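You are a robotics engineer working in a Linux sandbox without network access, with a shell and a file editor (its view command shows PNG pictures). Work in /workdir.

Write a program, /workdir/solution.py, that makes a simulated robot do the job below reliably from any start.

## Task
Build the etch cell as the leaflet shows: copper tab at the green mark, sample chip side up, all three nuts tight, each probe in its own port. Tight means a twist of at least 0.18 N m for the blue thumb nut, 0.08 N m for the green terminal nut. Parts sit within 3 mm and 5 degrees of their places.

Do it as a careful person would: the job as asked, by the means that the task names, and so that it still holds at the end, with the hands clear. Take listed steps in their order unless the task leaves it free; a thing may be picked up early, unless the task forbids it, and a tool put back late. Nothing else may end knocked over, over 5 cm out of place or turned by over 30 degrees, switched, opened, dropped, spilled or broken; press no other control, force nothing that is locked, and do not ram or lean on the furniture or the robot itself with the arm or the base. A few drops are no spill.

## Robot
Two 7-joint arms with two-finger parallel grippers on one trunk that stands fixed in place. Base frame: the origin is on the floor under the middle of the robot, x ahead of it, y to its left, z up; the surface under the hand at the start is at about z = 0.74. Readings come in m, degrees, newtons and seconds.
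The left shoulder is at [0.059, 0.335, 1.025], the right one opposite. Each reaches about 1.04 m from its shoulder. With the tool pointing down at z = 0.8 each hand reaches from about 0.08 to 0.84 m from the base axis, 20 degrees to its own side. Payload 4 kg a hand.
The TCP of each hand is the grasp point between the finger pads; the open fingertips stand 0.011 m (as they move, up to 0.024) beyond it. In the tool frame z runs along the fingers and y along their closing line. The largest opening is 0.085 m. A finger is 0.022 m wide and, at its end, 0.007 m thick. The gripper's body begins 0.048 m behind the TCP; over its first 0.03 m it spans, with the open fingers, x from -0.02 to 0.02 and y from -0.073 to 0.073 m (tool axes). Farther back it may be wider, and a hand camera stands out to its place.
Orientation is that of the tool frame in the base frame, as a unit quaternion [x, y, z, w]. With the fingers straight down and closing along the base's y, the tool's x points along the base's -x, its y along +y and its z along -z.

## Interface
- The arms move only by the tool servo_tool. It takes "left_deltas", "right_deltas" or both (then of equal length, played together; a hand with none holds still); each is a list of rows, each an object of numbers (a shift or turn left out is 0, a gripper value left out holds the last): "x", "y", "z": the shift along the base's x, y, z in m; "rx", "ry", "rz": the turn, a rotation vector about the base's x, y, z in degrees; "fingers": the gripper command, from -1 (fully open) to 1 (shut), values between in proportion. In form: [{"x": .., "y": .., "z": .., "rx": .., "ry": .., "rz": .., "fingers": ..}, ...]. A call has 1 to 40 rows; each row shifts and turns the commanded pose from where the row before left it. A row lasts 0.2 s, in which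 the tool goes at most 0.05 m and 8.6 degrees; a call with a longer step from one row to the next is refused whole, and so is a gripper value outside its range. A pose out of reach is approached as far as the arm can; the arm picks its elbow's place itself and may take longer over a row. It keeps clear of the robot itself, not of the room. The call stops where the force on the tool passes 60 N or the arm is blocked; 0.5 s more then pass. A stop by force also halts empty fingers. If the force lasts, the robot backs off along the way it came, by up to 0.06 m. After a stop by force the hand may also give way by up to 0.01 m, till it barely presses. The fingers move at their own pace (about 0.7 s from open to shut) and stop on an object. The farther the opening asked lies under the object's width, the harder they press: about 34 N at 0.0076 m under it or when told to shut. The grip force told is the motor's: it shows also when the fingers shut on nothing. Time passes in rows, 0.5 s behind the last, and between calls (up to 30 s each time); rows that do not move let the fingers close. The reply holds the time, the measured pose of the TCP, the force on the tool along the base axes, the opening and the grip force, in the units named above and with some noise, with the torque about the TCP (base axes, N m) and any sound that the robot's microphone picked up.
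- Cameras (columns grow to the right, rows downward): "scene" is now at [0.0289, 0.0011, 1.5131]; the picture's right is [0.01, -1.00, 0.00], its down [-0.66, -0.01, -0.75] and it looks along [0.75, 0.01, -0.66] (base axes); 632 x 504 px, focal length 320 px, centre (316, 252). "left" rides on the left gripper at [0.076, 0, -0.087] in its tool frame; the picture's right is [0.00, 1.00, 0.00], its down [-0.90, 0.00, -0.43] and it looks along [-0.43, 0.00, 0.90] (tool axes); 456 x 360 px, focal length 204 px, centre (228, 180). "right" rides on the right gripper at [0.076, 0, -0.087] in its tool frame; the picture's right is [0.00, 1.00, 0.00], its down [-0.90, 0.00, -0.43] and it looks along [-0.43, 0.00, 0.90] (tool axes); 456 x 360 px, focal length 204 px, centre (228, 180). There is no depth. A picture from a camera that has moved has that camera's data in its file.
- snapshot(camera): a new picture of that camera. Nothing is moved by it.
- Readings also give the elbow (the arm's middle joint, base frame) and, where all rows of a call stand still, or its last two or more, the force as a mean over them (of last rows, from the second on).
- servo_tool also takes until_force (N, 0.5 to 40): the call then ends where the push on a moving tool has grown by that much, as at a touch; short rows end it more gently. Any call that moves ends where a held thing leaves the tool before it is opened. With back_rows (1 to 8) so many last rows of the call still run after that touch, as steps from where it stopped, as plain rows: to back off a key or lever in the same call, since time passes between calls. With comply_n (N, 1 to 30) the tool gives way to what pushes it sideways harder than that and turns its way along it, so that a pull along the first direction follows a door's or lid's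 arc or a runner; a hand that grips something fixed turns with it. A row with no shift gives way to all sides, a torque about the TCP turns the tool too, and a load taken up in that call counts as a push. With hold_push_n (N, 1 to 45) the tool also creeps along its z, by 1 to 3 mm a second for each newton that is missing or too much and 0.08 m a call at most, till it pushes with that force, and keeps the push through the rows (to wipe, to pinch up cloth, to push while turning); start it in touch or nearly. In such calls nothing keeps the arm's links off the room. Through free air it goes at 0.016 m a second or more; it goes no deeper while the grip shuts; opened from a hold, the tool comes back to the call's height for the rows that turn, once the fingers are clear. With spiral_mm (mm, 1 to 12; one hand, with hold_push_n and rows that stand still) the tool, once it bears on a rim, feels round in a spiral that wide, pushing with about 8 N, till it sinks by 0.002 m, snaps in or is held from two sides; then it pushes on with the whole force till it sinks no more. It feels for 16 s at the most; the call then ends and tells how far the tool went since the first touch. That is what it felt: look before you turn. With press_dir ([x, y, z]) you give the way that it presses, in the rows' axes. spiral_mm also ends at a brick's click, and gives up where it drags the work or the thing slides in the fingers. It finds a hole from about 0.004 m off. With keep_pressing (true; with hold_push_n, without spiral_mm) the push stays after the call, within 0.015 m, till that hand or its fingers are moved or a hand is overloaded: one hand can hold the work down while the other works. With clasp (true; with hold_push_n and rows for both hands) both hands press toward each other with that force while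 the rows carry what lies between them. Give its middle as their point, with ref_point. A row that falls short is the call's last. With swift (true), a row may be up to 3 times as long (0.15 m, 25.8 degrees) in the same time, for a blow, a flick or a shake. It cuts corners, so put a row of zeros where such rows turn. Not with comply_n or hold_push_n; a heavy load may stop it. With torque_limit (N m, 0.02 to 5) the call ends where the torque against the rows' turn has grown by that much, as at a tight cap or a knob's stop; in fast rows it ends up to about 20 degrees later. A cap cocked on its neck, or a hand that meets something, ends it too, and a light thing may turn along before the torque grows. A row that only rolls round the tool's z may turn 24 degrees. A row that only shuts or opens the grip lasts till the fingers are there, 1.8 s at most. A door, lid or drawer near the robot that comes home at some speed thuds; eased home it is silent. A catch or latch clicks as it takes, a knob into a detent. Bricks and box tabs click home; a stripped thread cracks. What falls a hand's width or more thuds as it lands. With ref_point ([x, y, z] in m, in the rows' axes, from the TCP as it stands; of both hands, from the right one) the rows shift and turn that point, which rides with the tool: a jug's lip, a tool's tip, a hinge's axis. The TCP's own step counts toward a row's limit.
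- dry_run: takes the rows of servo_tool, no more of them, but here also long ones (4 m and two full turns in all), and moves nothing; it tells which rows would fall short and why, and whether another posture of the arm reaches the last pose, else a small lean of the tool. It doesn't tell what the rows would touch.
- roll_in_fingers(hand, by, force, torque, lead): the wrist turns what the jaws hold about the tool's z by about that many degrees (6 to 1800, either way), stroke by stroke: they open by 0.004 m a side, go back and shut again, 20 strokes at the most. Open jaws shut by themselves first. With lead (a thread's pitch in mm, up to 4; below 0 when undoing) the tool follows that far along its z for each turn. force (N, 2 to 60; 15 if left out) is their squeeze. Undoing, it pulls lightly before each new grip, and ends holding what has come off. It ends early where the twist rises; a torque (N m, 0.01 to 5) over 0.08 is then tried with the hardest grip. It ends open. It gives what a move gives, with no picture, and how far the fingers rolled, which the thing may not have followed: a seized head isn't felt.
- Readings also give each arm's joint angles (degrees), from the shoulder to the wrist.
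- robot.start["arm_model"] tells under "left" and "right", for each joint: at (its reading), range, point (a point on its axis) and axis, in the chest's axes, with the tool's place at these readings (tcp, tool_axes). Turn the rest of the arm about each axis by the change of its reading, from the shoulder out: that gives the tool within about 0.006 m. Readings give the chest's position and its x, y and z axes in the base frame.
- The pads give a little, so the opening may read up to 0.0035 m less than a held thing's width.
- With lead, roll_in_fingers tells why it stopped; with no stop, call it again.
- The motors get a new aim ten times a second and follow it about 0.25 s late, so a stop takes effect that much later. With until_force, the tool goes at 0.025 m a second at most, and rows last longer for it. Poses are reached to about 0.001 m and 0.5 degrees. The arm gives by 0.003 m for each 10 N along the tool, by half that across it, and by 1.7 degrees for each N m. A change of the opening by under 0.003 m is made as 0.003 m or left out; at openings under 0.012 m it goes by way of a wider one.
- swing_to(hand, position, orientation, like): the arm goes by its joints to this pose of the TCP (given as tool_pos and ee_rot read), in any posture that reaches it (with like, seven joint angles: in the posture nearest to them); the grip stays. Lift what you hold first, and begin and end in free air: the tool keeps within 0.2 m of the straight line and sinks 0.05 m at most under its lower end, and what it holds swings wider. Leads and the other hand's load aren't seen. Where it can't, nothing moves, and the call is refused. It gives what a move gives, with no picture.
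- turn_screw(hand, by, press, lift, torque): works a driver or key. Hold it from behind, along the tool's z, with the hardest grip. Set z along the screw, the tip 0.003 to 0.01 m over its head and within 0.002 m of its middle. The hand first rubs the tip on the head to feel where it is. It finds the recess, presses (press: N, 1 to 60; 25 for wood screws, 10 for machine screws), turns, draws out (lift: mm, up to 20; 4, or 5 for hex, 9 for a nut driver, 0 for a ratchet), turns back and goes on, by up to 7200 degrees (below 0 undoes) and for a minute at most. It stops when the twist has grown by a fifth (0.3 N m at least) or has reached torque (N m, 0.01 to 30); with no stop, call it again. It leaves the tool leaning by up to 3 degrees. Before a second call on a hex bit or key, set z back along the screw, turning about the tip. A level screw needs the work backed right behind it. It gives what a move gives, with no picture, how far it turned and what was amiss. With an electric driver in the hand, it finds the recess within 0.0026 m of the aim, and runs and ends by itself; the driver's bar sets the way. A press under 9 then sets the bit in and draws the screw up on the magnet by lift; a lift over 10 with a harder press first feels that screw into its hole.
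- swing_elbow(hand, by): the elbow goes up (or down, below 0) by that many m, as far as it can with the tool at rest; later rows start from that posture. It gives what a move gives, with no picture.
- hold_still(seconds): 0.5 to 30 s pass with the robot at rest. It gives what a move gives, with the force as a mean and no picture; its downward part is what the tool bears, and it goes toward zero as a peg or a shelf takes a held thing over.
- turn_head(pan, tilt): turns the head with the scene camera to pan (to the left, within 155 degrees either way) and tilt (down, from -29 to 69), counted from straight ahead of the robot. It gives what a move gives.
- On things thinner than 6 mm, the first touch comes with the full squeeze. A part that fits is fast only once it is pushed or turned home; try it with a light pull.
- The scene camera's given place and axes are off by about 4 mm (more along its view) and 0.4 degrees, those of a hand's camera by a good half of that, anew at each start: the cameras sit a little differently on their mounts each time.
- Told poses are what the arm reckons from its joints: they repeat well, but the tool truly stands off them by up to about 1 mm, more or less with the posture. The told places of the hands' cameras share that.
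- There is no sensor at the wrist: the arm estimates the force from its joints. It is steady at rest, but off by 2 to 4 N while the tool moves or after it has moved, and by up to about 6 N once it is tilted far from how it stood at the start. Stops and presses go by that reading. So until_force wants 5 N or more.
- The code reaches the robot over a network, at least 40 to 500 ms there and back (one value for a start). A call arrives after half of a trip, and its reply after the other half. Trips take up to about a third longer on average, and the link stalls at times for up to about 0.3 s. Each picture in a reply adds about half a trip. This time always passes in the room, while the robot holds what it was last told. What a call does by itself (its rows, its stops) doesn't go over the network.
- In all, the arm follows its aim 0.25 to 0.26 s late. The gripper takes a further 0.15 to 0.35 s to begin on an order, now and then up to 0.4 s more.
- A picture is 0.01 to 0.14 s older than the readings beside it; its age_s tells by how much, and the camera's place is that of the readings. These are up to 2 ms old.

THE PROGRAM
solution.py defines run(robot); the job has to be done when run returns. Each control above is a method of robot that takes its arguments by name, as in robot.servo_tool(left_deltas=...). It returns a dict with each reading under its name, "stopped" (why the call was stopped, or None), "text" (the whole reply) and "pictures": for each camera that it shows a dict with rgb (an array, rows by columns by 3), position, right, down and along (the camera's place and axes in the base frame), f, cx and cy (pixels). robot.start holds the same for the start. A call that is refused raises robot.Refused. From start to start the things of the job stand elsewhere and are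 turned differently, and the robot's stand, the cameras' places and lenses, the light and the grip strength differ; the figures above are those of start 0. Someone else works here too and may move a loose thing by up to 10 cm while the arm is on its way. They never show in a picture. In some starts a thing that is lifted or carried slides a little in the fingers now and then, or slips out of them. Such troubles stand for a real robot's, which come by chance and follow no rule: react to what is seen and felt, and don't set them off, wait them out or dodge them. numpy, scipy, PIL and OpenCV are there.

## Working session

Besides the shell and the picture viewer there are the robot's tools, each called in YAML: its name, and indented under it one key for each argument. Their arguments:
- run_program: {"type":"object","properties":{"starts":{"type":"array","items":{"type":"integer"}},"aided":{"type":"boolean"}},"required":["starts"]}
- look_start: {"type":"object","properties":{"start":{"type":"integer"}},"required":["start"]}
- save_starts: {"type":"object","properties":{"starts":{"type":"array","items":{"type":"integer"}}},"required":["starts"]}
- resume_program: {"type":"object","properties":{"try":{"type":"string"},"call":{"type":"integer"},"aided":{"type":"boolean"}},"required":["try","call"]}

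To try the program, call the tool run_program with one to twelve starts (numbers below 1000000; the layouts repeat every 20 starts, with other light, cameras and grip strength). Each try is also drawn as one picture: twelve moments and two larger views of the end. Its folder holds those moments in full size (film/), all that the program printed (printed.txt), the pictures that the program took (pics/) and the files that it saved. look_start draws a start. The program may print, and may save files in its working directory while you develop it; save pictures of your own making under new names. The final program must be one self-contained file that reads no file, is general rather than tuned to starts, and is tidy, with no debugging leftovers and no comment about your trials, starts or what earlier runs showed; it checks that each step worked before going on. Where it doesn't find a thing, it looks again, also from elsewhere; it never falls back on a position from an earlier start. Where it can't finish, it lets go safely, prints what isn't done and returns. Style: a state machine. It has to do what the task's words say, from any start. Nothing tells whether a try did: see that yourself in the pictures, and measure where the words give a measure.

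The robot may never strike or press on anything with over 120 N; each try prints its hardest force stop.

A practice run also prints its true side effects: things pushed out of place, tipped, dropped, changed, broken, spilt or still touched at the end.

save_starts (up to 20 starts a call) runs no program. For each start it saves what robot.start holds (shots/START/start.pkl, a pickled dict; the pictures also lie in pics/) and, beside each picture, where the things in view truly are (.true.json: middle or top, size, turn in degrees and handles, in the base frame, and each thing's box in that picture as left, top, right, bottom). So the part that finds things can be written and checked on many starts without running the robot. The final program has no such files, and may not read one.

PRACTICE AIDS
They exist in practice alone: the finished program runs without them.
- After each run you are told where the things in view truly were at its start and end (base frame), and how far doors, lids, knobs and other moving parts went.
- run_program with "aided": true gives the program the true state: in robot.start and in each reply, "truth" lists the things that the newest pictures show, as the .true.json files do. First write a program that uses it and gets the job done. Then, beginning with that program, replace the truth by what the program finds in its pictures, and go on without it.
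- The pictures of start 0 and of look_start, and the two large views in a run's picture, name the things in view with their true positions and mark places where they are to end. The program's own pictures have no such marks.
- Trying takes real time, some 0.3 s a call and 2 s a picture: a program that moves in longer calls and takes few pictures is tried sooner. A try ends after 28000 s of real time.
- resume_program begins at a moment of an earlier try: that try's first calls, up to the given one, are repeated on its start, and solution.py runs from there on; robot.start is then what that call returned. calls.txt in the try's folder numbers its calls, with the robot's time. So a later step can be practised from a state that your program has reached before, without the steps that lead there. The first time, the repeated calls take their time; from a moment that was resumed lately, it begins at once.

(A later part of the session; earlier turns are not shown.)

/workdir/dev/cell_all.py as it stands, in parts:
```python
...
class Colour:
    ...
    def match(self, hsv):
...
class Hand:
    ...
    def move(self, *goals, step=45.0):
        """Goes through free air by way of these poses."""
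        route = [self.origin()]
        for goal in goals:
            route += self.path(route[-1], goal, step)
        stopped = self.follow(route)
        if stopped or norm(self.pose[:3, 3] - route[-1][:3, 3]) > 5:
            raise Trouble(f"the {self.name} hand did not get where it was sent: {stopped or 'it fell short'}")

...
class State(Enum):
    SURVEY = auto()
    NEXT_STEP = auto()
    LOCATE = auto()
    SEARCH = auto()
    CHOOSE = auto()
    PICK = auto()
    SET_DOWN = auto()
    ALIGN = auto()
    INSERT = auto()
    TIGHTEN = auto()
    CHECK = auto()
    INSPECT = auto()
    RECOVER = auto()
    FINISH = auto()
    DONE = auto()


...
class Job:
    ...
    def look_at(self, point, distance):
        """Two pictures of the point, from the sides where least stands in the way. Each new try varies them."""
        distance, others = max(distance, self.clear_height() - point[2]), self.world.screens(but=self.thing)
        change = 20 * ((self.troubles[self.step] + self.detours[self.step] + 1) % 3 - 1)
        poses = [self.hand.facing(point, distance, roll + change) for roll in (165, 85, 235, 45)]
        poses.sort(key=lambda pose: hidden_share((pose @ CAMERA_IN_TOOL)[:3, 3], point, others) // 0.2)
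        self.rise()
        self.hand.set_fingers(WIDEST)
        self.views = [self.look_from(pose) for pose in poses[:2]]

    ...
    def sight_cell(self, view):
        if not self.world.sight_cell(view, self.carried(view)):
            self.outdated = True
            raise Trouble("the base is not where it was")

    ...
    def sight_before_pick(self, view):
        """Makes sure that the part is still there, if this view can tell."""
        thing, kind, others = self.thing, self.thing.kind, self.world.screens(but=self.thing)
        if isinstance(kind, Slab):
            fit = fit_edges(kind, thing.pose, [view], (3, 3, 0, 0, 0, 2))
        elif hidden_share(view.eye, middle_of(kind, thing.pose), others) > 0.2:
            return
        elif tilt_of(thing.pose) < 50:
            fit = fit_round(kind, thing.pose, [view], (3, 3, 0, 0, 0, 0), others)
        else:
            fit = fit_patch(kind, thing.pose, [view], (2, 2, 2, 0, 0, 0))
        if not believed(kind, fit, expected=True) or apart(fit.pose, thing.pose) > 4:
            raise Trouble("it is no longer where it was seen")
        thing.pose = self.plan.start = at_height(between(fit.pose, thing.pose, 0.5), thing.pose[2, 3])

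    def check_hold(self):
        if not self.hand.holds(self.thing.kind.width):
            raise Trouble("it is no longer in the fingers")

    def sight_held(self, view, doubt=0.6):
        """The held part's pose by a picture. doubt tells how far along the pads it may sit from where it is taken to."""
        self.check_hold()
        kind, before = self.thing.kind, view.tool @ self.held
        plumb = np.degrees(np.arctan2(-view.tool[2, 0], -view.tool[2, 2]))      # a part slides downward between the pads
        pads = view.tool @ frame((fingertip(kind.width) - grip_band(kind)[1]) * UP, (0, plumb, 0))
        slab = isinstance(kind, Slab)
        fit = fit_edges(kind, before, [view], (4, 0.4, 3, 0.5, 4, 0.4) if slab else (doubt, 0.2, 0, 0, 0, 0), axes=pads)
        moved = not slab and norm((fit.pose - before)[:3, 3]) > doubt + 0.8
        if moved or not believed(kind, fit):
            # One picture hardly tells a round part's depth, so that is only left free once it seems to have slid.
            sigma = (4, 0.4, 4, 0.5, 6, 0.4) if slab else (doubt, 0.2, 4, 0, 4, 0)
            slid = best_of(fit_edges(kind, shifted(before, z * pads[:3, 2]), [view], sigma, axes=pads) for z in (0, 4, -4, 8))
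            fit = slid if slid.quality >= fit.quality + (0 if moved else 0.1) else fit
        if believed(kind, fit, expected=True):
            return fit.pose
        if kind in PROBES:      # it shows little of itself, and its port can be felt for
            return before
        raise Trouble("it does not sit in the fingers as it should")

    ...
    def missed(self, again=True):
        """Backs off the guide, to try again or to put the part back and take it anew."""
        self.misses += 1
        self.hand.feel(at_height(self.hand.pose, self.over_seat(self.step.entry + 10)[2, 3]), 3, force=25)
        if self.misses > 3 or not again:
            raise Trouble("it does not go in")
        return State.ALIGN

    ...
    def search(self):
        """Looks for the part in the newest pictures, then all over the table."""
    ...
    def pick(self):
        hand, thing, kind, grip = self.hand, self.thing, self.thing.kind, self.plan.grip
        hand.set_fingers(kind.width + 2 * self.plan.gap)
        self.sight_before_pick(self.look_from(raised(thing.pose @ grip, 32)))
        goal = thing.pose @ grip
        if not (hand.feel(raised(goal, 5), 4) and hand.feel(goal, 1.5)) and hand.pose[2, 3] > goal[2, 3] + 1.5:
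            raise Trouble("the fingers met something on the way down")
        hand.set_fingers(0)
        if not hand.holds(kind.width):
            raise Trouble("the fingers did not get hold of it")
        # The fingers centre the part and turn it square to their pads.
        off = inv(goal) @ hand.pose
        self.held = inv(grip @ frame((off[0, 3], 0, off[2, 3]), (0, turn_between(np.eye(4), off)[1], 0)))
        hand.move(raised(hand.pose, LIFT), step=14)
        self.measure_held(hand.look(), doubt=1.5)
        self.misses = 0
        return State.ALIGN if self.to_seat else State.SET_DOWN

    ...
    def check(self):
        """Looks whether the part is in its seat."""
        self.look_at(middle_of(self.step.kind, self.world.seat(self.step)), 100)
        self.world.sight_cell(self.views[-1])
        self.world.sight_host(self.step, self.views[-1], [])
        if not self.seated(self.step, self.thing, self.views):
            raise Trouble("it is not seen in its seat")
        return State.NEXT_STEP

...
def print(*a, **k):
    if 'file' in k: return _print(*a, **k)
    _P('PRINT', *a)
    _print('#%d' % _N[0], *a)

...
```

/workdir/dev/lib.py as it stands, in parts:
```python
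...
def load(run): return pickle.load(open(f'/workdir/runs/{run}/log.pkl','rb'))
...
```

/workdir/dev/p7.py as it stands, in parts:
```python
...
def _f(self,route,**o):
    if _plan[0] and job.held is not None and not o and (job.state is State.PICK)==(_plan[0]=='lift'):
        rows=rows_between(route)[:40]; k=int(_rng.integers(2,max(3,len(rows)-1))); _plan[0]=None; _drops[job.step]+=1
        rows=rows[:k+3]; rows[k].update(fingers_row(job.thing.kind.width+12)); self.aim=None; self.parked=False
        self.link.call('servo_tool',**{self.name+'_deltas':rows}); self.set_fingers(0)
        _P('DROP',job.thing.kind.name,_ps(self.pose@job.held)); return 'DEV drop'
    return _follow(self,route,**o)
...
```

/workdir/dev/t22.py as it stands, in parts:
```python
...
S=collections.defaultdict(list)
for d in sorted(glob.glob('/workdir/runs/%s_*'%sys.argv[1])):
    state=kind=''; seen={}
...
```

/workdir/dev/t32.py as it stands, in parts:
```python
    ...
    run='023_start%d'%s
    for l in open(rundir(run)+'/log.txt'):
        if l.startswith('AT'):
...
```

run_program:
  starts: [120,121,122,123,125,127,128,131,133,134,136,137]
  aided: true

```text
start 120: the program ran to its end; ended at 2412 s after 1239 calls; force stops 0; side effects: none; picture: runs/024_start120/film.png
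truly, at the start (base frame, m): etch cell base middle [0.64, -0.029, 0.779], turned -91.0 degrees; copper contact plate middle [0.571, 0.235, 0.765], turned -90.0 degrees; beige sample plate middle [0.672, 0.235, 0.761], turned -90.0 degrees; purple chip sample middle [0.525, 0.155, 0.753], turned -90.0 degrees; black seal plate middle [0.75, 0.235, 0.758], turned -90.0 degrees; white cell body middle [0.685, -0.295, 0.775], turned -90.0 degrees; orange spacer ring middle [0.597, -0.332, 0.75], turned -105.0 degrees; orange spacer ring middle [0.6, -0.379, 0.75], turned -90.0 degrees; grey cell lid middle [0.595, -0.233, 0.756], turned -90.0 degrees; red counter electrode middle [0.762, -0.317, 0.787], turned -90.0 degrees; blue reference electrode middle [0.762, -0.229, 0.787], turned -90.0 degrees; black heat probe middle [0.762, -0.361, 0.787], turned -90.0 degrees; yellow gas tube middle [0.762, -0.273, 0.787], turned -90.0 degrees; blue thumb nut middle [0.507, -0.273, 0.756], turned 14.0 degrees; blue thumb nut middle [0.535, -0.381, 0.756], turned 90.0 degrees; green terminal nut middle [0.48, 0.326, 0.75], turned -164.0 degrees
truly, at the end (base frame, m): etch cell base middle [0.64, -0.029, 0.779], turned -91.0 degrees; copper contact plate middle [0.616, -0.029, 0.77], turned -90.0 degrees; beige sample plate middle [0.639, -0.029, 0.771], turned -91.0 degrees; white cell body middle [0.639, -0.029, 0.809], turned -91.0 degrees; grey cell lid middle [0.64, -0.029, 0.838], turned -91.0 degrees; black heat probe middle [0.723, -0.353, 0.755], turned 173.0 degrees; yellow gas tube middle [0.246, -0.108, 0.747], turned 174.0 degrees; blue thumb nut middle [0.641, 0.057, 0.813], turned 36.0 degrees; blue thumb nut middle [0.639, -0.115, 0.813], turned 110.0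 degrees; probe parts board middle [0.64, -0.295, 0.767], turned -90.0 degrees; plate parts board middle [0.64, 0.235, 0.748], turned -90.0 degrees
#957 SKIP yellow probe
#1075 SKIP black probe
#1239 The etch cell is built.
steps done 15 calls 1239 real 3194 cpu 87 MB 135

start 121: the program ran to its end; ended at 3420 s after 1476 calls; force stops 0; side effects: none; picture: runs/024_start121/film.png
truly, at the start (base frame, m): etch cell base middle [0.667, -0.028, 0.779], turned -89.0 degrees; copper contact plate middle [0.576, 0.301, 0.765], turned -98.0 degrees; beige sample plate middle [0.672, 0.235, 0.761], turned -90.0 degrees; purple chip sample middle [0.525, 0.155, 0.753], turned -90.0 degrees; black seal plate middle [0.75, 0.235, 0.758], turned -90.0 degrees; white cell body middle [0.685, -0.295, 0.775], turned -90.0 degrees; orange spacer ring middle [0.608, -0.341, 0.75], turned 25.0 degrees; orange spacer ring middle [0.58, -0.394, 0.75], turned -122.0 degrees; grey cell lid middle [0.595, -0.233, 0.756], turned -90.0 degrees; red counter electrode middle [0.762, -0.317, 0.787], turned -90.0 degrees; blue reference electrode middle [0.762, -0.229, 0.787], turned -90.0 degrees; black heat probe middle [0.762, -0.361, 0.787], turned -90.0 degrees; yellow gas tube middle [0.762, -0.273, 0.787], turned -90.0 degrees; blue thumb nut middle [0.535, -0.323, 0.756], turned 90.0 degrees; blue thumb nut middle [0.535, -0.381, 0.756], turned 90.0 degrees; green terminal nut middle [0.466, 0.357, 0.75], turned 79.0 degrees
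truly, at the end (base frame, m): etch cell base middle [0.666, -0.028, 0.779], turned -90.0 degrees; beige sample plate middle [0.667, -0.028, 0.771], turned -90.0 degrees; white cell body middle [0.667, -0.029, 0.808], turned -90.0 degrees; grey cell lid middle [0.667, -0.03, 0.838], turned -89.0 degrees; blue reference electrode middle [0.687, -0.041, 0.853], turned 2.0 degrees; black heat probe middle [0.512, -0.368, 0.755], turned -158.0 degrees; blue thumb nut middle [0.547, -0.133, 0.748], turned 117.0 degrees; blue thumb nut middle [0.667, -0.114, 0.813], turned 102.0 degrees; green terminal nut middle [0.61, -0.029, 0.78], turned 158.0 degrees; probe parts board middle [0.641, -0.295, 0.767], turned -90.0 degrees; plate parts board middle [0.64, 0.235, 0.748], turned -90.0 degrees
#621 SKIP blue thumb nut
not found in survey ['blue probe']
#1194 SKIP black probe
#1359 SKIP blue probe
#1476 The etch cell is built.
steps done 15 calls 1476 real 4733 cpu 428 MB 134

start 122: the program ran to its end; ended at 1020 s after 493 calls; force stops 0; side effects: none; picture: runs/024_start122/film.png
truly, at the start (base frame, m): etch cell base middle [0.676, -0.035, 0.779], turned -85.0 degrees; copper contact plate middle [0.564, 0.269, 0.765], turned -90.0 degrees; beige sample plate middle [0.665, 0.269, 0.761], turned -90.0 degrees; purple chip sample middle [0.518, 0.189, 0.753], turned -90.0 degrees; black seal plate middle [0.743, 0.269, 0.758], turned -90.0 degrees; white cell body middle [0.685, -0.295, 0.775], turned -90.0 degrees; orange spacer ring middle [0.509, -0.259, 0.75], turned 151.0 degrees; orange spacer ring middle [0.611, -0.389, 0.75], turned 65.0 degrees; grey cell lid middle [0.595, -0.233, 0.756], turned -90.0 degrees; red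 counter electrode middle [0.762, -0.317, 0.787], turned -90.0 degrees; blue reference electrode middle [0.762, -0.229, 0.787], turned -90.0 degrees; black heat probe middle [0.762, -0.361, 0.787], turned -90.0 degrees; yellow gas tube middle [0.762, -0.273, 0.787], turned -90.0 degrees; blue thumb nut middle [0.535, -0.323, 0.756], turned 90.0 degrees; blue thumb nut middle [0.559, -0.39, 0.756], turned 135.0 degrees; green terminal nut middle [0.518, 0.349, 0.756], turned 90.0 degrees
truly, at the end (base frame, m): etch cell base middle [0.676, -0.035, 0.779], turned -85.0 degrees; copper contact plate middle [0.653, -0.038, 0.77], turned -85.0 degrees; beige sample plate middle [0.676, -0.035, 0.771], turned -85.0 degrees; black seal plate middle [0.676, -0.035, 0.778], turned -85.0 degrees; white cell body middle [0.677, -0.073, 0.834], turned -87.0 degrees; orange spacer ring middle [0.611, -0.389, 0.75], turned 65.0 degrees; grey cell lid middle [0.595, -0.233, 0.756], turned -90.0 degrees; blue thumb nut middle [0.535, -0.323, 0.756], turned 90.0 degrees; blue thumb nut middle [0.559, -0.39, 0.756], turned 135.0 degrees; green terminal nut middle [0.518, 0.349, 0.756], turned 90.0 degrees; plate parts board middle [0.633, 0.269, 0.748], turned -90.0 degrees; probe parts board middle [0.64, -0.295, 0.767], turned -90.0 degrees
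not found in survey ['white cell body']
#493 Not done: white cell body, orange ring, orange ring, blue thumb nut, blue thumb nut, green terminal nut, grey lid, yellow probe, black probe, blue probe, red probe.
steps done 4 calls 493 real 1322 cpu 90 MB 132

start 123: the program ran to its end; ended at 1669 s after 901 calls; force stops 0; side effects: none; picture: runs/024_start123/film.png
truly, at the start (base frame, m): etch cell base middle [0.654, -0.038, 0.779], turned -90.0 degrees; copper contact plate middle [0.572, 0.272, 0.765], turned -93.0 degrees; beige sample plate middle [0.673, 0.266, 0.761], turned -93.0 degrees; purple chip sample middle [0.521, 0.195, 0.753], turned -93.0 degrees; black seal plate middle [0.75, 0.262, 0.758], turned -93.0 degrees; white cell body middle [0.685, -0.295, 0.775], turned -90.0 degrees; orange spacer ring middle [0.487, -0.427, 0.742], turned -122.0 degrees; orange spacer ring middle [0.615, -0.367, 0.75], turned 125.0 degrees; grey cell lid middle [0.595, -0.233, 0.756], turned -90.0 degrees; red counter electrode middle [0.762, -0.317, 0.787], turned -90.0 degrees; blue reference electrode middle [0.762, -0.229, 0.787], turned -90.0 degrees; black heat probe middle [0.762, -0.361, 0.787], turned -90.0 degrees; yellow gas tube middle [0.762, -0.273, 0.787], turned -90.0 degrees; blue thumb nut middle [0.526, -0.276, 0.756], turned 67.0 degrees; blue thumb nut middle [0.535, -0.381, 0.756], turned 90.0 degrees; green terminal nut middle [0.531, 0.355, 0.756], turned 87.0 degrees
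truly, at the end (base frame, m): etch cell base middle [0.654, -0.038, 0.779], turned -90.0 degrees; copper contact plate middle [0.63, -0.038, 0.77], turned -90.0 degrees; beige sample plate middle [0.654, -0.038, 0.771], turned -90.0 degrees; white cell body middle [0.653, -0.038, 0.809], turned -90.0 degrees; grey cell lid middle [0.64, -0.086, 0.844], turned -91.0 degrees; blue thumb nut middle [0.655, 0.048, 0.813], turned 122.0 degrees; green terminal nut middle [0.598, -0.038, 0.78], turned -31.0 degrees; probe parts board middle [0.64, -0.295, 0.767], turned -90.0 degrees; plate parts board middle [0.641, 0.268, 0.748], turned -93.0 degrees
#485 SKIP orange ring
not found in survey ['grey lid']
#901 Not done: grey lid, yellow probe, black probe, blue probe, red probe.
steps done 10 calls 901 real 2295 cpu 155 MB 133

start 125: the program ran to its end; ended at 2973 s after 1577 calls; force stops 0; side effects: w cell nut0 on the floor; picture: runs/024_start125/film.png
truly, at the start (base frame, m): etch cell base middle [0.644, -0.023, 0.779], turned -95.0 degrees; copper contact plate middle [0.567, 0.264, 0.765], turned -87.0 degrees; beige sample plate middle [0.668, 0.269, 0.761], turned -87.0 degrees; purple chip sample middle [0.525, 0.182, 0.753], turned -87.0 degrees; black seal plate middle [0.746, 0.273, 0.758], turned -87.0 degrees; white cell body middle [0.685, -0.295, 0.775], turned -90.0 degrees; orange spacer ring middle [0.574, -0.312, 0.75], turned -8.0 degrees; orange spacer ring middle [0.6, -0.397, 0.75], turned -21.0 degrees; grey cell lid middle [0.595, -0.233, 0.756], turned -90.0 degrees; red counter electrode middle [0.762, -0.317, 0.787], turned -90.0 degrees; blue reference electrode middle [0.762, -0.229, 0.787], turned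 -90.0 degrees; black heat probe middle [0.762, -0.361, 0.787], turned -90.0 degrees; yellow gas tube middle [0.762, -0.273, 0.787], turned -90.0 degrees; blue thumb nut middle [0.48, -0.363, 0.75], turned -111.0 degrees; blue thumb nut middle [0.535, -0.381, 0.756], turned 90.0 degrees; green terminal nut middle [0.517, 0.342, 0.756], turned 93.0 degrees
truly, at the end (base frame, m): etch cell base middle [0.644, -0.023, 0.779], turned -95.0 degrees; copper contact plate middle [0.62, -0.02, 0.77], turned -95.0 degrees; beige sample plate middle [0.644, -0.023, 0.771], turned -95.0 degrees; black seal plate middle [0.644, -0.024, 0.778], turned -96.0 degrees; white cell body middle [0.644, -0.023, 0.808], turned -96.0 degrees; orange spacer ring middle [0.636, -0.109, 0.795], turned 127.0 degrees; grey cell lid middle [0.644, -0.024, 0.838], turned -96.0 degrees; red counter electrode middle [0.607, 0.063, 0.768], turned -42.0 degrees; blue reference electrode middle [0.762, -0.229, 0.787], turned -90.0 degrees; black heat probe middle [0.7, -0.177, 0.757], turned 44.0 degrees; yellow gas tube middle [0.64, -0.058, 0.84], turned -31.0 degrees; blue thumb nut middle [0.652, 0.063, 0.813], turned 158.0 degrees; green terminal nut middle [0.588, -0.017, 0.78], turned -25.0 degrees; probe parts board middle [0.64, -0.295, 0.767], turned -90.0 degrees; plate parts board middle [0.636, 0.267, 0.748], turned -87.0 degrees
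#818 SKIP blue thumb nut
#1181 SKIP black probe
#1331 SKIP blue probe
not found in survey ['blue thumb nut']
#1576 SKIP red probe
#1577 The etch cell is built.
steps done 15 calls 1577 real 4354 cpu 734 MB 135

start 127: the program ran to its end; ended at 2249 s after 1206 calls; force stops 0; side effects: none; picture: runs/024_start127/film.png
truly, at the start (base frame, m): etch cell base middle [0.658, 0.025, 0.779], turned -96.0 degrees; copper contact plate middle [0.572, 0.303, 0.765], turned -88.0 degrees; beige sample plate middle [0.673, 0.306, 0.761], turned -88.0 degrees; purple chip sample middle [0.528, 0.221, 0.753], turned -88.0 degrees; black seal plate middle [0.751, 0.308, 0.758], turned -88.0 degrees; white cell body middle [0.685, -0.245, 0.775], turned -90.0 degrees; orange spacer ring middle [0.472, -0.293, 0.742], turned 25.0 degrees; orange spacer ring middle [0.6, -0.329, 0.75], turned -90.0 degrees; grey cell lid middle [0.595, -0.183, 0.756], turned -90.0 degrees; red counter electrode middle [0.762, -0.267, 0.787], turned -90.0 degrees; blue reference electrode middle [0.762, -0.179, 0.787], turned -90.0 degrees; black heat probe middle [0.762, -0.311, 0.787], turned -90.0 degrees; yellow gas tube middle [0.762, -0.223, 0.787], turned -90.0 degrees; blue thumb nut middle [0.529, -0.285, 0.756], turned -90.0 degrees; blue thumb nut middle [0.535, -0.331, 0.756], turned 90.0 degrees; green terminal nut middle [0.523, 0.381, 0.756], turned 92.0 degrees
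truly, at the end (base frame, m): etch cell base middle [0.658, 0.025, 0.779], turned -96.0 degrees; copper contact plate middle [0.633, 0.027, 0.77], turned -96.0 degrees; beige sample plate middle [0.657, 0.025, 0.771], turned -96.0 degrees; white cell body middle [0.657, 0.025, 0.809], turned -96.0 degrees; grey cell lid middle [0.657, 0.025, 0.838], turned -96.0 degrees; red counter electrode middle [0.661, 0.058, 0.84], turned -56.0 degrees; blue reference electrode middle [0.8, -0.014, 0.747], turned -20.0 degrees; black heat probe middle [0.669, -0.03, 0.839], turned -65.0 degrees; yellow gas tube middle [0.822, -0.003, 0.747], turned 175.0 degrees; blue thumb nut middle [0.667, 0.111, 0.813], turned -20.0 degrees; blue thumb nut middle [0.649, -0.06, 0.813], turned 107.0 degrees; green terminal nut middle [0.602, 0.031, 0.78], turned 47.0 degrees; plate parts board middle [0.641, 0.305, 0.748], turned -88.0 degrees; probe parts board middle [0.64, -0.245, 0.767], turned -90.0 degrees
#842 SKIP yellow probe
#1015 SKIP black probe
#1171 SKIP blue probe
#1206 The etch cell is built.
steps done 15 calls 1206 real 3078 cpu 282 MB 134

start 128: the program ran to its end; ended at 860 s after 539 calls; force stops 0; side effects: none; picture: runs/024_start128/film.png
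truly, at the start (base frame, m): etch cell base middle [0.639, -0.025, 0.779], turned -94.0 degrees; copper contact plate middle [0.571, 0.235, 0.765], turned -90.0 degrees; beige sample plate middle [0.672, 0.235, 0.761], turned -90.0 degrees; purple chip sample middle [0.525, 0.155, 0.753], turned -90.0 degrees; black seal plate middle [0.75, 0.235, 0.758], turned -90.0 degrees; white cell body middle [0.685, -0.295, 0.775], turned -90.0 degrees; orange spacer ring middle [0.6, -0.326, 0.75], turned 32.0 degrees; grey cell lid middle [0.595, -0.233, 0.756], turned -90.0 degrees; red counter electrode middle [0.762, -0.317, 0.787], turned -90.0 degrees; blue reference electrode middle [0.762, -0.229, 0.787], turned -90.0 degrees; black heat probe middle [0.762, -0.361, 0.787], turned -90.0 degrees; yellow gas tube middle [0.762, -0.273, 0.787], turned -90.0 degrees; blue thumb nut middle [0.528, -0.369, 0.756], turned 2.0 degrees; blue thumb nut middle [0.576, -0.398, 0.756], turned -78.0 degrees; green terminal nut middle [0.48, 0.306, 0.75], turned 81.0 degrees; probe parts board middle [0.64, -0.295, 0.767], turned -90.0 degrees
truly, at the end (base frame, m): etch cell base middle [0.639, -0.025, 0.779], turned -94.0 degrees; copper contact plate middle [0.615, -0.023, 0.77], turned -94.0 degrees; beige sample plate middle [0.64, -0.025, 0.771], turned -94.0 degrees; purple chip sample middle [0.639, -0.025, 0.781], turned -120.0 degrees; black seal plate middle [0.702, 0.129, 0.761], turned -92.0 degrees; white cell body middle [0.685, -0.295, 0.775], turned -90.0 degrees; grey cell lid middle [0.595, -0.233, 0.756], turned -90.0 degrees; blue thumb nut middle [0.528, -0.369, 0.756], turned 2.0 degrees; blue thumb nut middle [0.576, -0.398, 0.756], turned -78.0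 degrees; green terminal nut middle [0.48, 0.306, 0.75], turned 81.0 degrees; probe parts board middle [0.64, -0.295, 0.767], turned -90.0 degrees; plate parts board middle [0.64, 0.235, 0.748], turned -90.0 degrees
#539 Not done: black seal plate, white cell body, orange ring, orange ring, blue thumb nut, blue thumb nut, green terminal nut, grey lid, yellow probe, black probe, blue probe, red probe.
steps done 3 calls 539 real 1284 cpu 47 MB 131

start 131: the program ran to its end; ended at 2149 s after 1326 calls; force stops 0; side effects: none; picture: runs/024_start131/film.png
truly, at the start (base frame, m): etch cell base middle [0.642, -0.025, 0.779], turned -91.0 degrees; copper contact plate middle [0.564, 0.257, 0.765], turned -86.0 degrees; beige sample plate middle [0.664, 0.264, 0.761], turned -86.0 degrees; purple chip sample middle [0.523, 0.174, 0.753], turned -86.0 degrees; black seal plate middle [0.742, 0.269, 0.758], turned -86.0 degrees; white cell body middle [0.685, -0.295, 0.775], turned -90.0 degrees; orange spacer ring middle [0.528, -0.251, 0.75], turned -157.0 degrees; orange spacer ring middle [0.6, -0.379, 0.75], turned -90.0 degrees; grey cell lid middle [0.595, -0.233, 0.756], turned -90.0 degrees; red counter electrode middle [0.762, -0.317, 0.787], turned -90.0 degrees; blue reference electrode middle [0.762, -0.229, 0.787], turned -90.0 degrees; black heat probe middle [0.762, -0.361, 0.787], turned -90.0 degrees; yellow gas tube middle [0.762, -0.273, 0.787], turned -90.0 degrees; blue thumb nut middle [0.479, -0.266, 0.75], turned 56.0 degrees; blue thumb nut middle [0.508, -0.383, 0.756], turned 102.0 degrees; green terminal nut middle [0.496, 0.258, 0.756], turned 0.0 degrees
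truly, at the end (base frame, m): etch cell base middle [0.642, -0.025, 0.779], turned -91.0 degrees; copper contact plate middle [0.618, -0.025, 0.77], turned -91.0 degrees; beige sample plate middle [0.642, -0.025, 0.771], turned -91.0 degrees; white cell body middle [0.642, -0.024, 0.808], turned -91.0 degrees; orange spacer ring middle [0.643, 0.061, 0.795], turned -157.0 degrees; grey cell lid middle [0.643, -0.025, 0.838], turned -91.0 degrees; red counter electrode middle [0.643, 0.009, 0.84], turned -95.0 degrees; blue reference electrode middle [0.737, 0.037, 0.747], turned 23.0 degrees; black heat probe middle [0.819, -0.033, 0.747], turned 3.0 degrees; yellow gas tube middle [0.803, -0.126, 0.747], turned 152.0 degrees; blue thumb nut middle [0.471, 0.002, 0.752], turned -30.0 degrees; blue thumb nut middle [0.641, -0.111, 0.813], turned 121.0 degrees; green terminal nut middle [0.586, -0.025, 0.78], turned 67.0 degrees; probe parts board middle [0.64, -0.295, 0.767], turned -90.0 degrees; plate parts board middle [0.633, 0.262, 0.748], turned -86.0 degrees
#572 SKIP blue thumb nut
#916 SKIP yellow probe
#1037 SKIP black probe
#1211 SKIP blue probe
#1326 The etch cell is built.
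steps done 15 calls 1326 real 3013 cpu 156 MB 132

start 133: the program ran to its end; ended at 2156 s after 1250 calls; force stops 0; side effects: none; picture: runs/024_start133/film.png
truly, at the start (base frame, m): etch cell base middle [0.63, -0.076, 0.779], turned -94.0 degrees; copper contact plate middle [0.571, 0.185, 0.765], turned -90.0 degrees; beige sample plate middle [0.672, 0.185, 0.761], turned -90.0 degrees; purple chip sample middle [0.525, 0.105, 0.753], turned -90.0 degrees; black seal plate middle [0.75, 0.185, 0.758], turned -90.0 degrees; white cell body middle [0.685, -0.345, 0.775], turned -90.0 degrees; orange spacer ring middle [0.578, -0.402, 0.75], turned -20.0 degrees; orange spacer ring middle [0.617, -0.441, 0.75], turned 7.0 degrees; grey cell lid middle [0.595, -0.283, 0.756], turned -90.0 degrees; red counter electrode middle [0.762, -0.367, 0.787], turned -90.0 degrees; blue reference electrode middle [0.762, -0.279, 0.787], turned -90.0 degrees; black heat probe middle [0.762, -0.411, 0.787], turned -90.0 degrees; yellow gas tube middle [0.762, -0.323, 0.787], turned -90.0 degrees; blue thumb nut middle [0.535, -0.373, 0.756], turned 90.0 degrees; blue thumb nut middle [0.535, -0.431, 0.756], turned 90.0 degrees; green terminal nut middle [0.688, 0.33, 0.75], turned -18.0 degrees
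truly, at the end (base frame, m): etch cell base middle [0.63, -0.076, 0.779], turned -94.0 degrees; copper contact plate middle [0.606, -0.075, 0.77], turned -94.0 degrees; beige sample plate middle [0.631, -0.076, 0.771], turned -94.0 degrees; white cell body middle [0.631, -0.076, 0.808], turned -95.0 degrees; grey cell lid middle [0.631, -0.076, 0.838], turned -95.0 degrees; black heat probe middle [0.81, -0.079, 0.747], turned 4.0 degrees; yellow gas tube middle [0.566, -0.176, 0.768], turned 35.0 degrees; blue thumb nut middle [0.637, 0.01, 0.813], turned 26.0 degrees; blue thumb nut middle [0.624, -0.162, 0.813], turned 119.0 degrees; green terminal nut middle [0.574, -0.072, 0.78], turned -58.0 degrees; probe parts board middle [0.64, -0.345, 0.767], turned -90.0 degrees
#407 SKIP orange ring
#953 SKIP yellow probe
#1061 SKIP black probe
#1250 The etch cell is built.
steps done 15 calls 1250 real 3020 cpu 197 MB 133

start 134: the program ran to its end; ended at 653 s after 346 calls; force stops 0; side effects: none; picture: runs/024_start134/film.png
truly, at the start (base frame, m): etch cell base middle [0.636, -0.068, 0.779], turned -91.0 degrees; copper contact plate middle [0.568, 0.216, 0.765], turned -94.0 degrees; beige sample plate middle [0.668, 0.209, 0.761], turned -94.0 degrees; purple chip sample middle [0.516, 0.14, 0.753], turned -94.0 degrees; black seal plate middle [0.746, 0.203, 0.758], turned -94.0 degrees; white cell body middle [0.685, -0.345, 0.775], turned -90.0 degrees; orange spacer ring middle [0.532, -0.287, 0.75], turned 45.0 degrees; orange spacer ring middle [0.618, -0.402, 0.75], turned -117.0 degrees; grey cell lid middle [0.595, -0.283, 0.756], turned -90.0 degrees; red counter electrode middle [0.762, -0.367, 0.787],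 turned -90.0 degrees; blue reference electrode middle [0.762, -0.279, 0.787], turned -90.0 degrees; black heat probe middle [0.762, -0.411, 0.787], turned -90.0 degrees; yellow gas tube middle [0.762, -0.323, 0.787], turned -90.0 degrees; blue thumb nut middle [0.479, -0.311, 0.75], turned 87.0 degrees; blue thumb nut middle [0.557, -0.434, 0.756], turned -155.0 degrees; green terminal nut middle [0.528, 0.299, 0.756], turned 86.0 degrees
truly, at the end (base frame, m): etch cell base middle [0.636, -0.068, 0.779], turned -91.0 degrees; copper contact plate middle [0.611, -0.069, 0.77], turned -91.0 degrees; beige sample plate middle [0.636, -0.068, 0.771], turned -91.0 degrees; purple chip sample middle [0.636, -0.068, 0.771], turned -169.0 degrees; black seal plate middle [0.686, -0.044, 0.763], turned -93.0 degrees; white cell body middle [0.685, -0.345, 0.775], turned -90.0 degrees; orange spacer ring middle [0.532, -0.287, 0.75], turned 45.0 degrees; orange spacer ring middle [0.618, -0.402, 0.75], turned -117.0 degrees; grey cell lid middle [0.595, -0.283, 0.756], turned -90.0 degrees; blue thumb nut middle [0.479, -0.311, 0.75], turned 87.0 degrees; blue thumb nut middle [0.557, -0.434, 0.756], turned -155.0 degrees; green terminal nut middle [0.528, 0.299, 0.756], turned 86.0 degrees; probe parts board middle [0.64, -0.345, 0.767], turned -90.0 degrees; plate parts board middle [0.636, 0.211, 0.748], turned -94.0 degrees
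#346 Not done: black seal plate, white cell body, orange ring, orange ring, blue thumb nut, blue thumb nut, green terminal nut, grey lid, yellow probe, black probe, blue probe, red probe.
steps done 3 calls 346 real 893 cpu 61 MB 131

start 136: the program ran to its end; ended at 1722 s after 1011 calls; force stops 0; side effects: none; picture: runs/024_start136/film.png
truly, at the start (base frame, m): etch cell base middle [0.648, -0.033, 0.779], turned -89.0 degrees; copper contact plate middle [0.577, 0.251, 0.765], turned -90.0 degrees; beige sample plate middle [0.678, 0.251, 0.761], turned -90.0 degrees; purple chip sample middle [0.532, 0.17, 0.753], turned -90.0 degrees; black seal plate middle [0.756, 0.252, 0.758], turned -90.0 degrees; white cell body middle [0.685, -0.295, 0.775], turned -90.0 degrees; orange spacer ring middle [0.513, -0.26, 0.75], turned -69.0 degrees; orange spacer ring middle [0.563, -0.37, 0.75], turned -69.0 degrees; grey cell lid middle [0.595, -0.233, 0.756], turned -90.0 degrees; red counter electrode middle [0.762, -0.317, 0.787], turned -90.0 degrees; blue reference electrode middle [0.762, -0.229, 0.787], turned -90.0 degrees; black heat probe middle [0.762, -0.361, 0.787], turned -90.0 degrees; yellow gas tube middle [0.762, -0.273, 0.787], turned -90.0 degrees; blue thumb nut middle [0.515, -0.339, 0.756], turned 72.0 degrees; blue thumb nut middle [0.587, -0.457, 0.748], turned -27.0 degrees; green terminal nut middle [0.485, 0.36, 0.748], turned -28.0 degrees
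truly, at the end (base frame, m): etch cell base middle [0.648, -0.033, 0.779], turned -89.0 degrees; beige sample plate middle [0.648, -0.033, 0.771], turned -89.0 degrees; white cell body middle [0.648, -0.033, 0.808], turned -89.0 degrees; grey cell lid middle [0.649, -0.049, 0.842], turned -88.0 degrees; blue thumb nut middle [0.646, 0.053, 0.813], turned -171.0 degrees; blue thumb nut middle [0.664, -0.261, 0.756], turned -170.0 degrees; green terminal nut middle [0.592, -0.034, 0.78], turned -67.0 degrees; probe parts board middle [0.64, -0.295, 0.767], turned -90.0 degrees; plate parts board middle [0.647, 0.251, 0.748], turned -90.0 degrees
#712 SKIP blue thumb nut
not found in survey ['grey lid']
#1011 Not done: grey lid, yellow probe, black probe, blue probe, red probe.
steps done 10 calls 1011 real 2275 cpu 128 MB 133

start 137: the program ran to its end; ended at 2092 s after 1256 calls; force stops 0; side effects: none; picture: runs/024_start137/film.png
truly, at the start (base frame, m): etch cell base middle [0.659, 0.073, 0.779], turned -85.0 degrees; copper contact plate middle [0.571, 0.349, 0.765], turned -91.0 degrees; beige sample plate middle [0.672, 0.346, 0.761], turned -91.0 degrees; purple chip sample middle [0.523, 0.27, 0.753], turned -91.0 degrees; black seal plate middle [0.75, 0.345, 0.758], turned -91.0 degrees; white cell body middle [0.685, -0.195, 0.775], turned -90.0 degrees; orange spacer ring middle [0.627, -0.218, 0.75], turned -40.0 degrees; grey cell lid middle [0.595, -0.133, 0.756], turned -90.0 degrees; red counter electrode middle [0.762, -0.217, 0.787], turned -90.0 degrees; blue reference electrode middle [0.762, -0.129, 0.787], turned -90.0 degrees; black heat probe middle [0.762, -0.261, 0.787], turned -90.0 degrees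; yellow gas tube middle [0.762, -0.173, 0.787], turned -90.0 degrees; blue thumb nut middle [0.517, -0.194, 0.756], turned -176.0 degrees; blue thumb nut middle [0.535, -0.281, 0.756], turned 90.0 degrees; green terminal nut middle [0.527, 0.43, 0.756], turned 89.0 degrees; plate parts board middle [0.64, 0.347, 0.748], turned -91.0 degrees
truly, at the end (base frame, m): etch cell base middle [0.659, 0.073, 0.779], turned -85.0 degrees; copper contact plate middle [0.635, 0.07, 0.77], turned -85.0 degrees; beige sample plate middle [0.659, 0.072, 0.771], turned -85.0 degrees; white cell body middle [0.658, 0.073, 0.809], turned -85.0 degrees; grey cell lid middle [0.659, 0.074, 0.838], turned -85.0 degrees; red counter electrode middle [0.656, 0.108, 0.84], turned -94.0 degrees; black heat probe middle [0.714, -0.098, 0.755], turned 13.0 degrees; yellow gas tube middle [0.661, 0.04, 0.84], turned -76.0 degrees; blue thumb nut middle [0.512, -0.204, 0.76], turned 121.0 degrees; blue thumb nut middle [0.667, -0.013, 0.813], turned 137.0 degrees; green terminal nut middle [0.603, 0.067, 0.78], turned -23.0 degrees; plate parts board middle [0.64, 0.347, 0.748], turned -91.0 degrees
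#575 SKIP blue thumb nut
#1099 SKIP black probe
#1193 SKIP blue probe
#1256 The etch cell is built.
steps done 15 calls 1256 real 3142 cpu 139 MB 133
```

```bash
cd /workdir/dev; cat > drops.py <<'E'
# drops.py BATCH [kindword] : one line per drop
import sys,glob,re,pickle,os
AB={'LOCATE':'L','SEARCH':'?','CHOOSE':'','PICK':'P','SET_DOWN':'D','ALIGN':'A','INSERT':'I','TIGHTEN':'T','CHECK':'C','RECOVER':'','NEXT_STEP':'','SURVEY':'S','FINISH':'F','INSPECT':''}
TR={'no way':'noway','nowhere':'nowhere','nearer':'near','no longer where':'moved','met something':'met','get hold':'nohold','sit in the':'sit','not go in':'noin','not seen in its':'unseen','in the way':'way','DEV drop':'DROP','left the tool':'SLIP','did not get where':'short','no longer in the':'SLIP','base is not':'base','refused':'refused'}
out=[]
for r in sorted(glob.glob('/workdir/runs/%s_*'%sys.argv[1])):
    cur=None; n=0
    for l in open(r+'/log.txt'):
        m=re.match(r'== (\w+) (.*) call (\d+)',l)
        if m: n=int(m[3])
        if l.startswith('DROP') and (cur is None):
            cur=dict(run=r[-3:],kind=l[5:l.index('[')].strip(),at=[int(float(v)) for v in l[l.index('[')+1:].split()[:3]],seq='',n=n,ok=True,last=''); out.append(cur); continue
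        if cur is None: continue
        if m:
            if m[1]=='NEXT_STEP' and cur['last'] in ('CHECK','TIGHTEN','LOCATE','FINISH') or m[1]=='INSPECT': cur=None; continue
            cur['seq']+=AB[m[1]]; cur['last']=m[1]
            if m[1]=='FINISH': cur['ok']=False
        elif l.startswith('PRINT') and cur['seq']:
            cur['seq']+=next(('[%s]'%v for k,v in TR.items() if k in l),'' if re.search('looking|SKIP|Not done|built',l) else '[%s]'%l[-30:-1])
sel=[c for c in out if len(sys.argv)<3 or sys.argv[2] in c['kind']]
for c in sorted(sel,key=lambda c:(c['kind'].split()[-1],c['ok'],c['run'])):
    s=re.sub(r'((?:L\?){3,})',lambda m:'(L?)%d'%(len(m[1])//2),c['seq'])
    if not c['ok'] or '[' in s or len(s)>9: print('ok ' if c['ok'] else 'BAD',c['run'],c['n'],c['kind'][:9],c['at'],s[:150])
import collections; print(sorted(collections.Counter((c['kind'].split()[-1],c['ok']) for c in sel).items()))
E
python3 drops.py 024; python3 -c "
import pickle,glob
print(str(pickle.load(open(sorted(glob.glob('/workdir/runs/024_start120/views/*.tru'))[-3],'rb')))[:900])"
```

```text
BAD 122 346 white cel [677, -62, 840] L?[nowhere]L?[nowhere]SL?[nowhere]L?[nowhere]F
BAD 123 755 grey lid [651, -52, 853] L?[nowhere]L?[nowhere]SL?[nowhere]L?[nowhere]F
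BAD 136 820 grey lid [649, -36, 853] (L?)4[nowhere]L?[nowhere]SL?[near](L?)4[nowhere]F
ok  125 889 grey lid [617, -140, 853] L?LPDLPAIC
BAD 121 430 blue thum [507, -123, 852] (L?)6[near](L?)4L[noway]SL?L?[near]L?L[noway]F
BAD 131 446 blue thum [481, -263, 854] L?LPDLP[moved]LP[moved]SLP[moved]LP[moved]F
BAD 136 618 blue thum [631, -213, 852] L?LP[moved]LP[moved]SLP[moved]LP[moved]F
BAD 137 474 blue thum [512, -149, 852] L?LP[moved]LP[moved]SLP[moved]LP[moved]F
ok  120 578 green ter [471, 21, 851] L?LPDLPDLPAIT
ok  121 749 green ter [473, 355, 865] L?LP[moved]LPDLPDLPAIT
ok  123 546 blue thum [504, -205, 852] L?LPDLPAIT
ok  125 481 blue thum [484, -362, 853] L?[nowhere]LPDLPAIT
ok  127 432 blue thum [525, -261, 852] LP[moved]LPDLPAIT
ok  127 563 green ter [543, 289, 851] L?LPDLPDLPAIT
ok  131 660 green ter [579, -9, 851] LPDLPDLPAIT
ok  133 505 blue thum [608, -97, 852] L?LPDLP[moved]L?LPAIT
ok  133 648 green ter [661, 286, 866] L?LP[sit]LPDLPDLPAIT
ok  136 479 blue thum [542, -259, 851] L?LPDLPDLPDLPAIT
ok  136 734 green ter [487, 216, 852] L?LPDLPAIT
ok  137 597 blue thum [610, -124, 852] L?L?LPAIAIAIAIT
BAD 128 306 black sea [689, 93, 847] L?LPAIAIAIAI[noin]SLPAIAIAIAI[noin]LPAIAIAIAI[noin]F
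BAD 134 279 black sea [639, -57, 849] L?L[noway]L[noway]SL[noway]L[noway]F
BAD 120 751 yellow pr [760, -269, 860] L?LPD[DROP]L?L?[nowhere]S(L?)3[near]L?[nowhere]F
BAD 120 976 black pro [749, -328, 861] LP[nohold]LP[nohold]SLP[nohold]LP[nohold]F
BAD 121 1056 black pro [755, -339, 891] LP[nohold]L?LPA[base]SLP[nohold]L?LP[nohold]F
BAD 121 1205 blue prob [761, -229, 794] LPA[DROP]L?[nowhere]SL?[nowhere]L?[nowhere]F
BAD 125 1019 black pro [683, -151, 892] L?L?LP[nohold]LP[nohold]SL?L?[nowhere]L?[nowhere]F
BAD 125 1349 red probe [679, -82, 892] L?LPDLPA[base]SL?LPA[base][SLIP]SL?LPDLPA[DROP]F
BAD 127 745 yellow pr [740, -181, 861] L?LPA[DROP]L?L[noway]SL?L[noway]L[noway]F
BAD 127 862 black pro [661, -6, 860] L?[nowhere]L?[nowhere]SL?[nowhere]L?[nowhere]F
BAD 127 1033 blue prob [663, 23, 860] L?LP[met]LP[met]SL?[nowhere]L?LP[met]F
BAD 131 831 yellow pr [642, -59, 861] L?L[noway]L[noway]SL?L[noway]L[noway]F
BAD 131 934 black pro [668, -106, 862] L?LP[nohold]LP[nohold]SLP[nohold]LP[moved]F
BAD 131 1058 blue prob [643, -12, 861] L?LPA[DROP]L?L?[nowhere]SL?[nowhere]L?L[noway]F
BAD 133 822 yellow pr [727, -268, 861] L?LP[nohold]LPA[DROP]SL?LP[nohold]LP[SLIP]F
BAD 133 974 black pro [660, -158, 860] L?L[noway]L[noway]SL?L[noway]L[noway]F
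BAD 137 864 black pro [761, -260, 802] LPA[DROP](L?)4LPAIAIAIAI[noin]SLP[nohold]L?LP[met]F
BAD 137 1121 blue prob [763, -128, 890] L?L[noway]L[noway]SL?L[noway]L[noway]F
ok  120 1096 blue prob [700, -123, 860] L?LPDLPAIC
ok  121 934 yellow pr [734, -211, 860] L?LPD[DROP]L?LPDLPAIC
ok  121 1377 red probe [761, -314, 892] LPAIAIAIAIC
ok  131 1230 red probe [702, -154, 860] L?LPDLPA[DROP]LPAIC
ok  133 1081 blue prob [760, -276, 861] LPA[DROP]L?LPDLPAIC
BAD 123 316 orange ri [654, 48, 855] L?LP[nohold]L?L?L[noway]SLP[nohold]L?LPDLPD[near]F
BAD 133 334 orange ri [618, -120, 856] L?L[noway]L[noway]SL?L[noway]L[noway]F
ok  125 368 orange ri [639, -171, 856] L?LPA[SLIP]SLPAIC
ok  122 197 purple ch [543, 153, 841] L?LP[moved]L?LPAIC
ok  127 150 purple ch [642, 48, 843] L?LPDLPAIC
ok  133 151 purple ch [617, -51, 842] L?LPDLPAIC
ok  134 178 purple ch [629, -56, 843] L?LPDLPAIC
[(('body', False), 1), (('body', True), 2), (('lid', False), 2), (('lid', True), 6), (('nut', False), 4), (('nut', True), 20), (('plate', False), 2), (('plate', True), 10), (('probe', False), 16), (('probe', True), 9), (('ring', False), 2), (('ring', True), 13), (('sample', True), 12)]
[{'name': 'etch cell base', 'centre': [0.64, -0.029, 0.779], 'size': [0.23, 0.15, 0.078], 'yaw': -91.0, 'tilt': 0, 'foot_top_z': [0.74, 0.818]}, {'name': 'copper contact plate', 'centre': [0.616, -0.029, 0.77], 'size': [0.196, 0.084, 0.019], 'yaw': -90.0, 'tilt': 0, 'foot_top_z': [0.761, 0.78]}, {'name': 'beige sample plate', 'centre': [0.639, -0.029, 0.771], 'size': [0.196, 0.048, 0.01], 'yaw': -91.0, 'tilt': 0, 'foot_top_z': [0.766, 0.776]}, {'name': 'purple chip sample', 'centre': [0.639, -0.028, 0.771], 'size': [0.03, 0.03, 0.01], 'yaw': -167.0, 'tilt': 0, 'foot_top_z': [0.766, 0.776]}, {'name': 'black seal plate', 'centre':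 [0.639, -0.029, 0.778], 'size': [0.196, 0.044, 0.005], 'yaw': -91.0, 'tilt': 0, 'foot_top_z': [0.776, 0.781]}, {'name': 'white cell body', 'centre': [0.64, -0.029, 0.809], 'size': [0.196, 0.052, 0.055], 'yaw': -91.0, 'tilt': 0, 'foot_top_z': [0.781, 0.836]}, {'na
```

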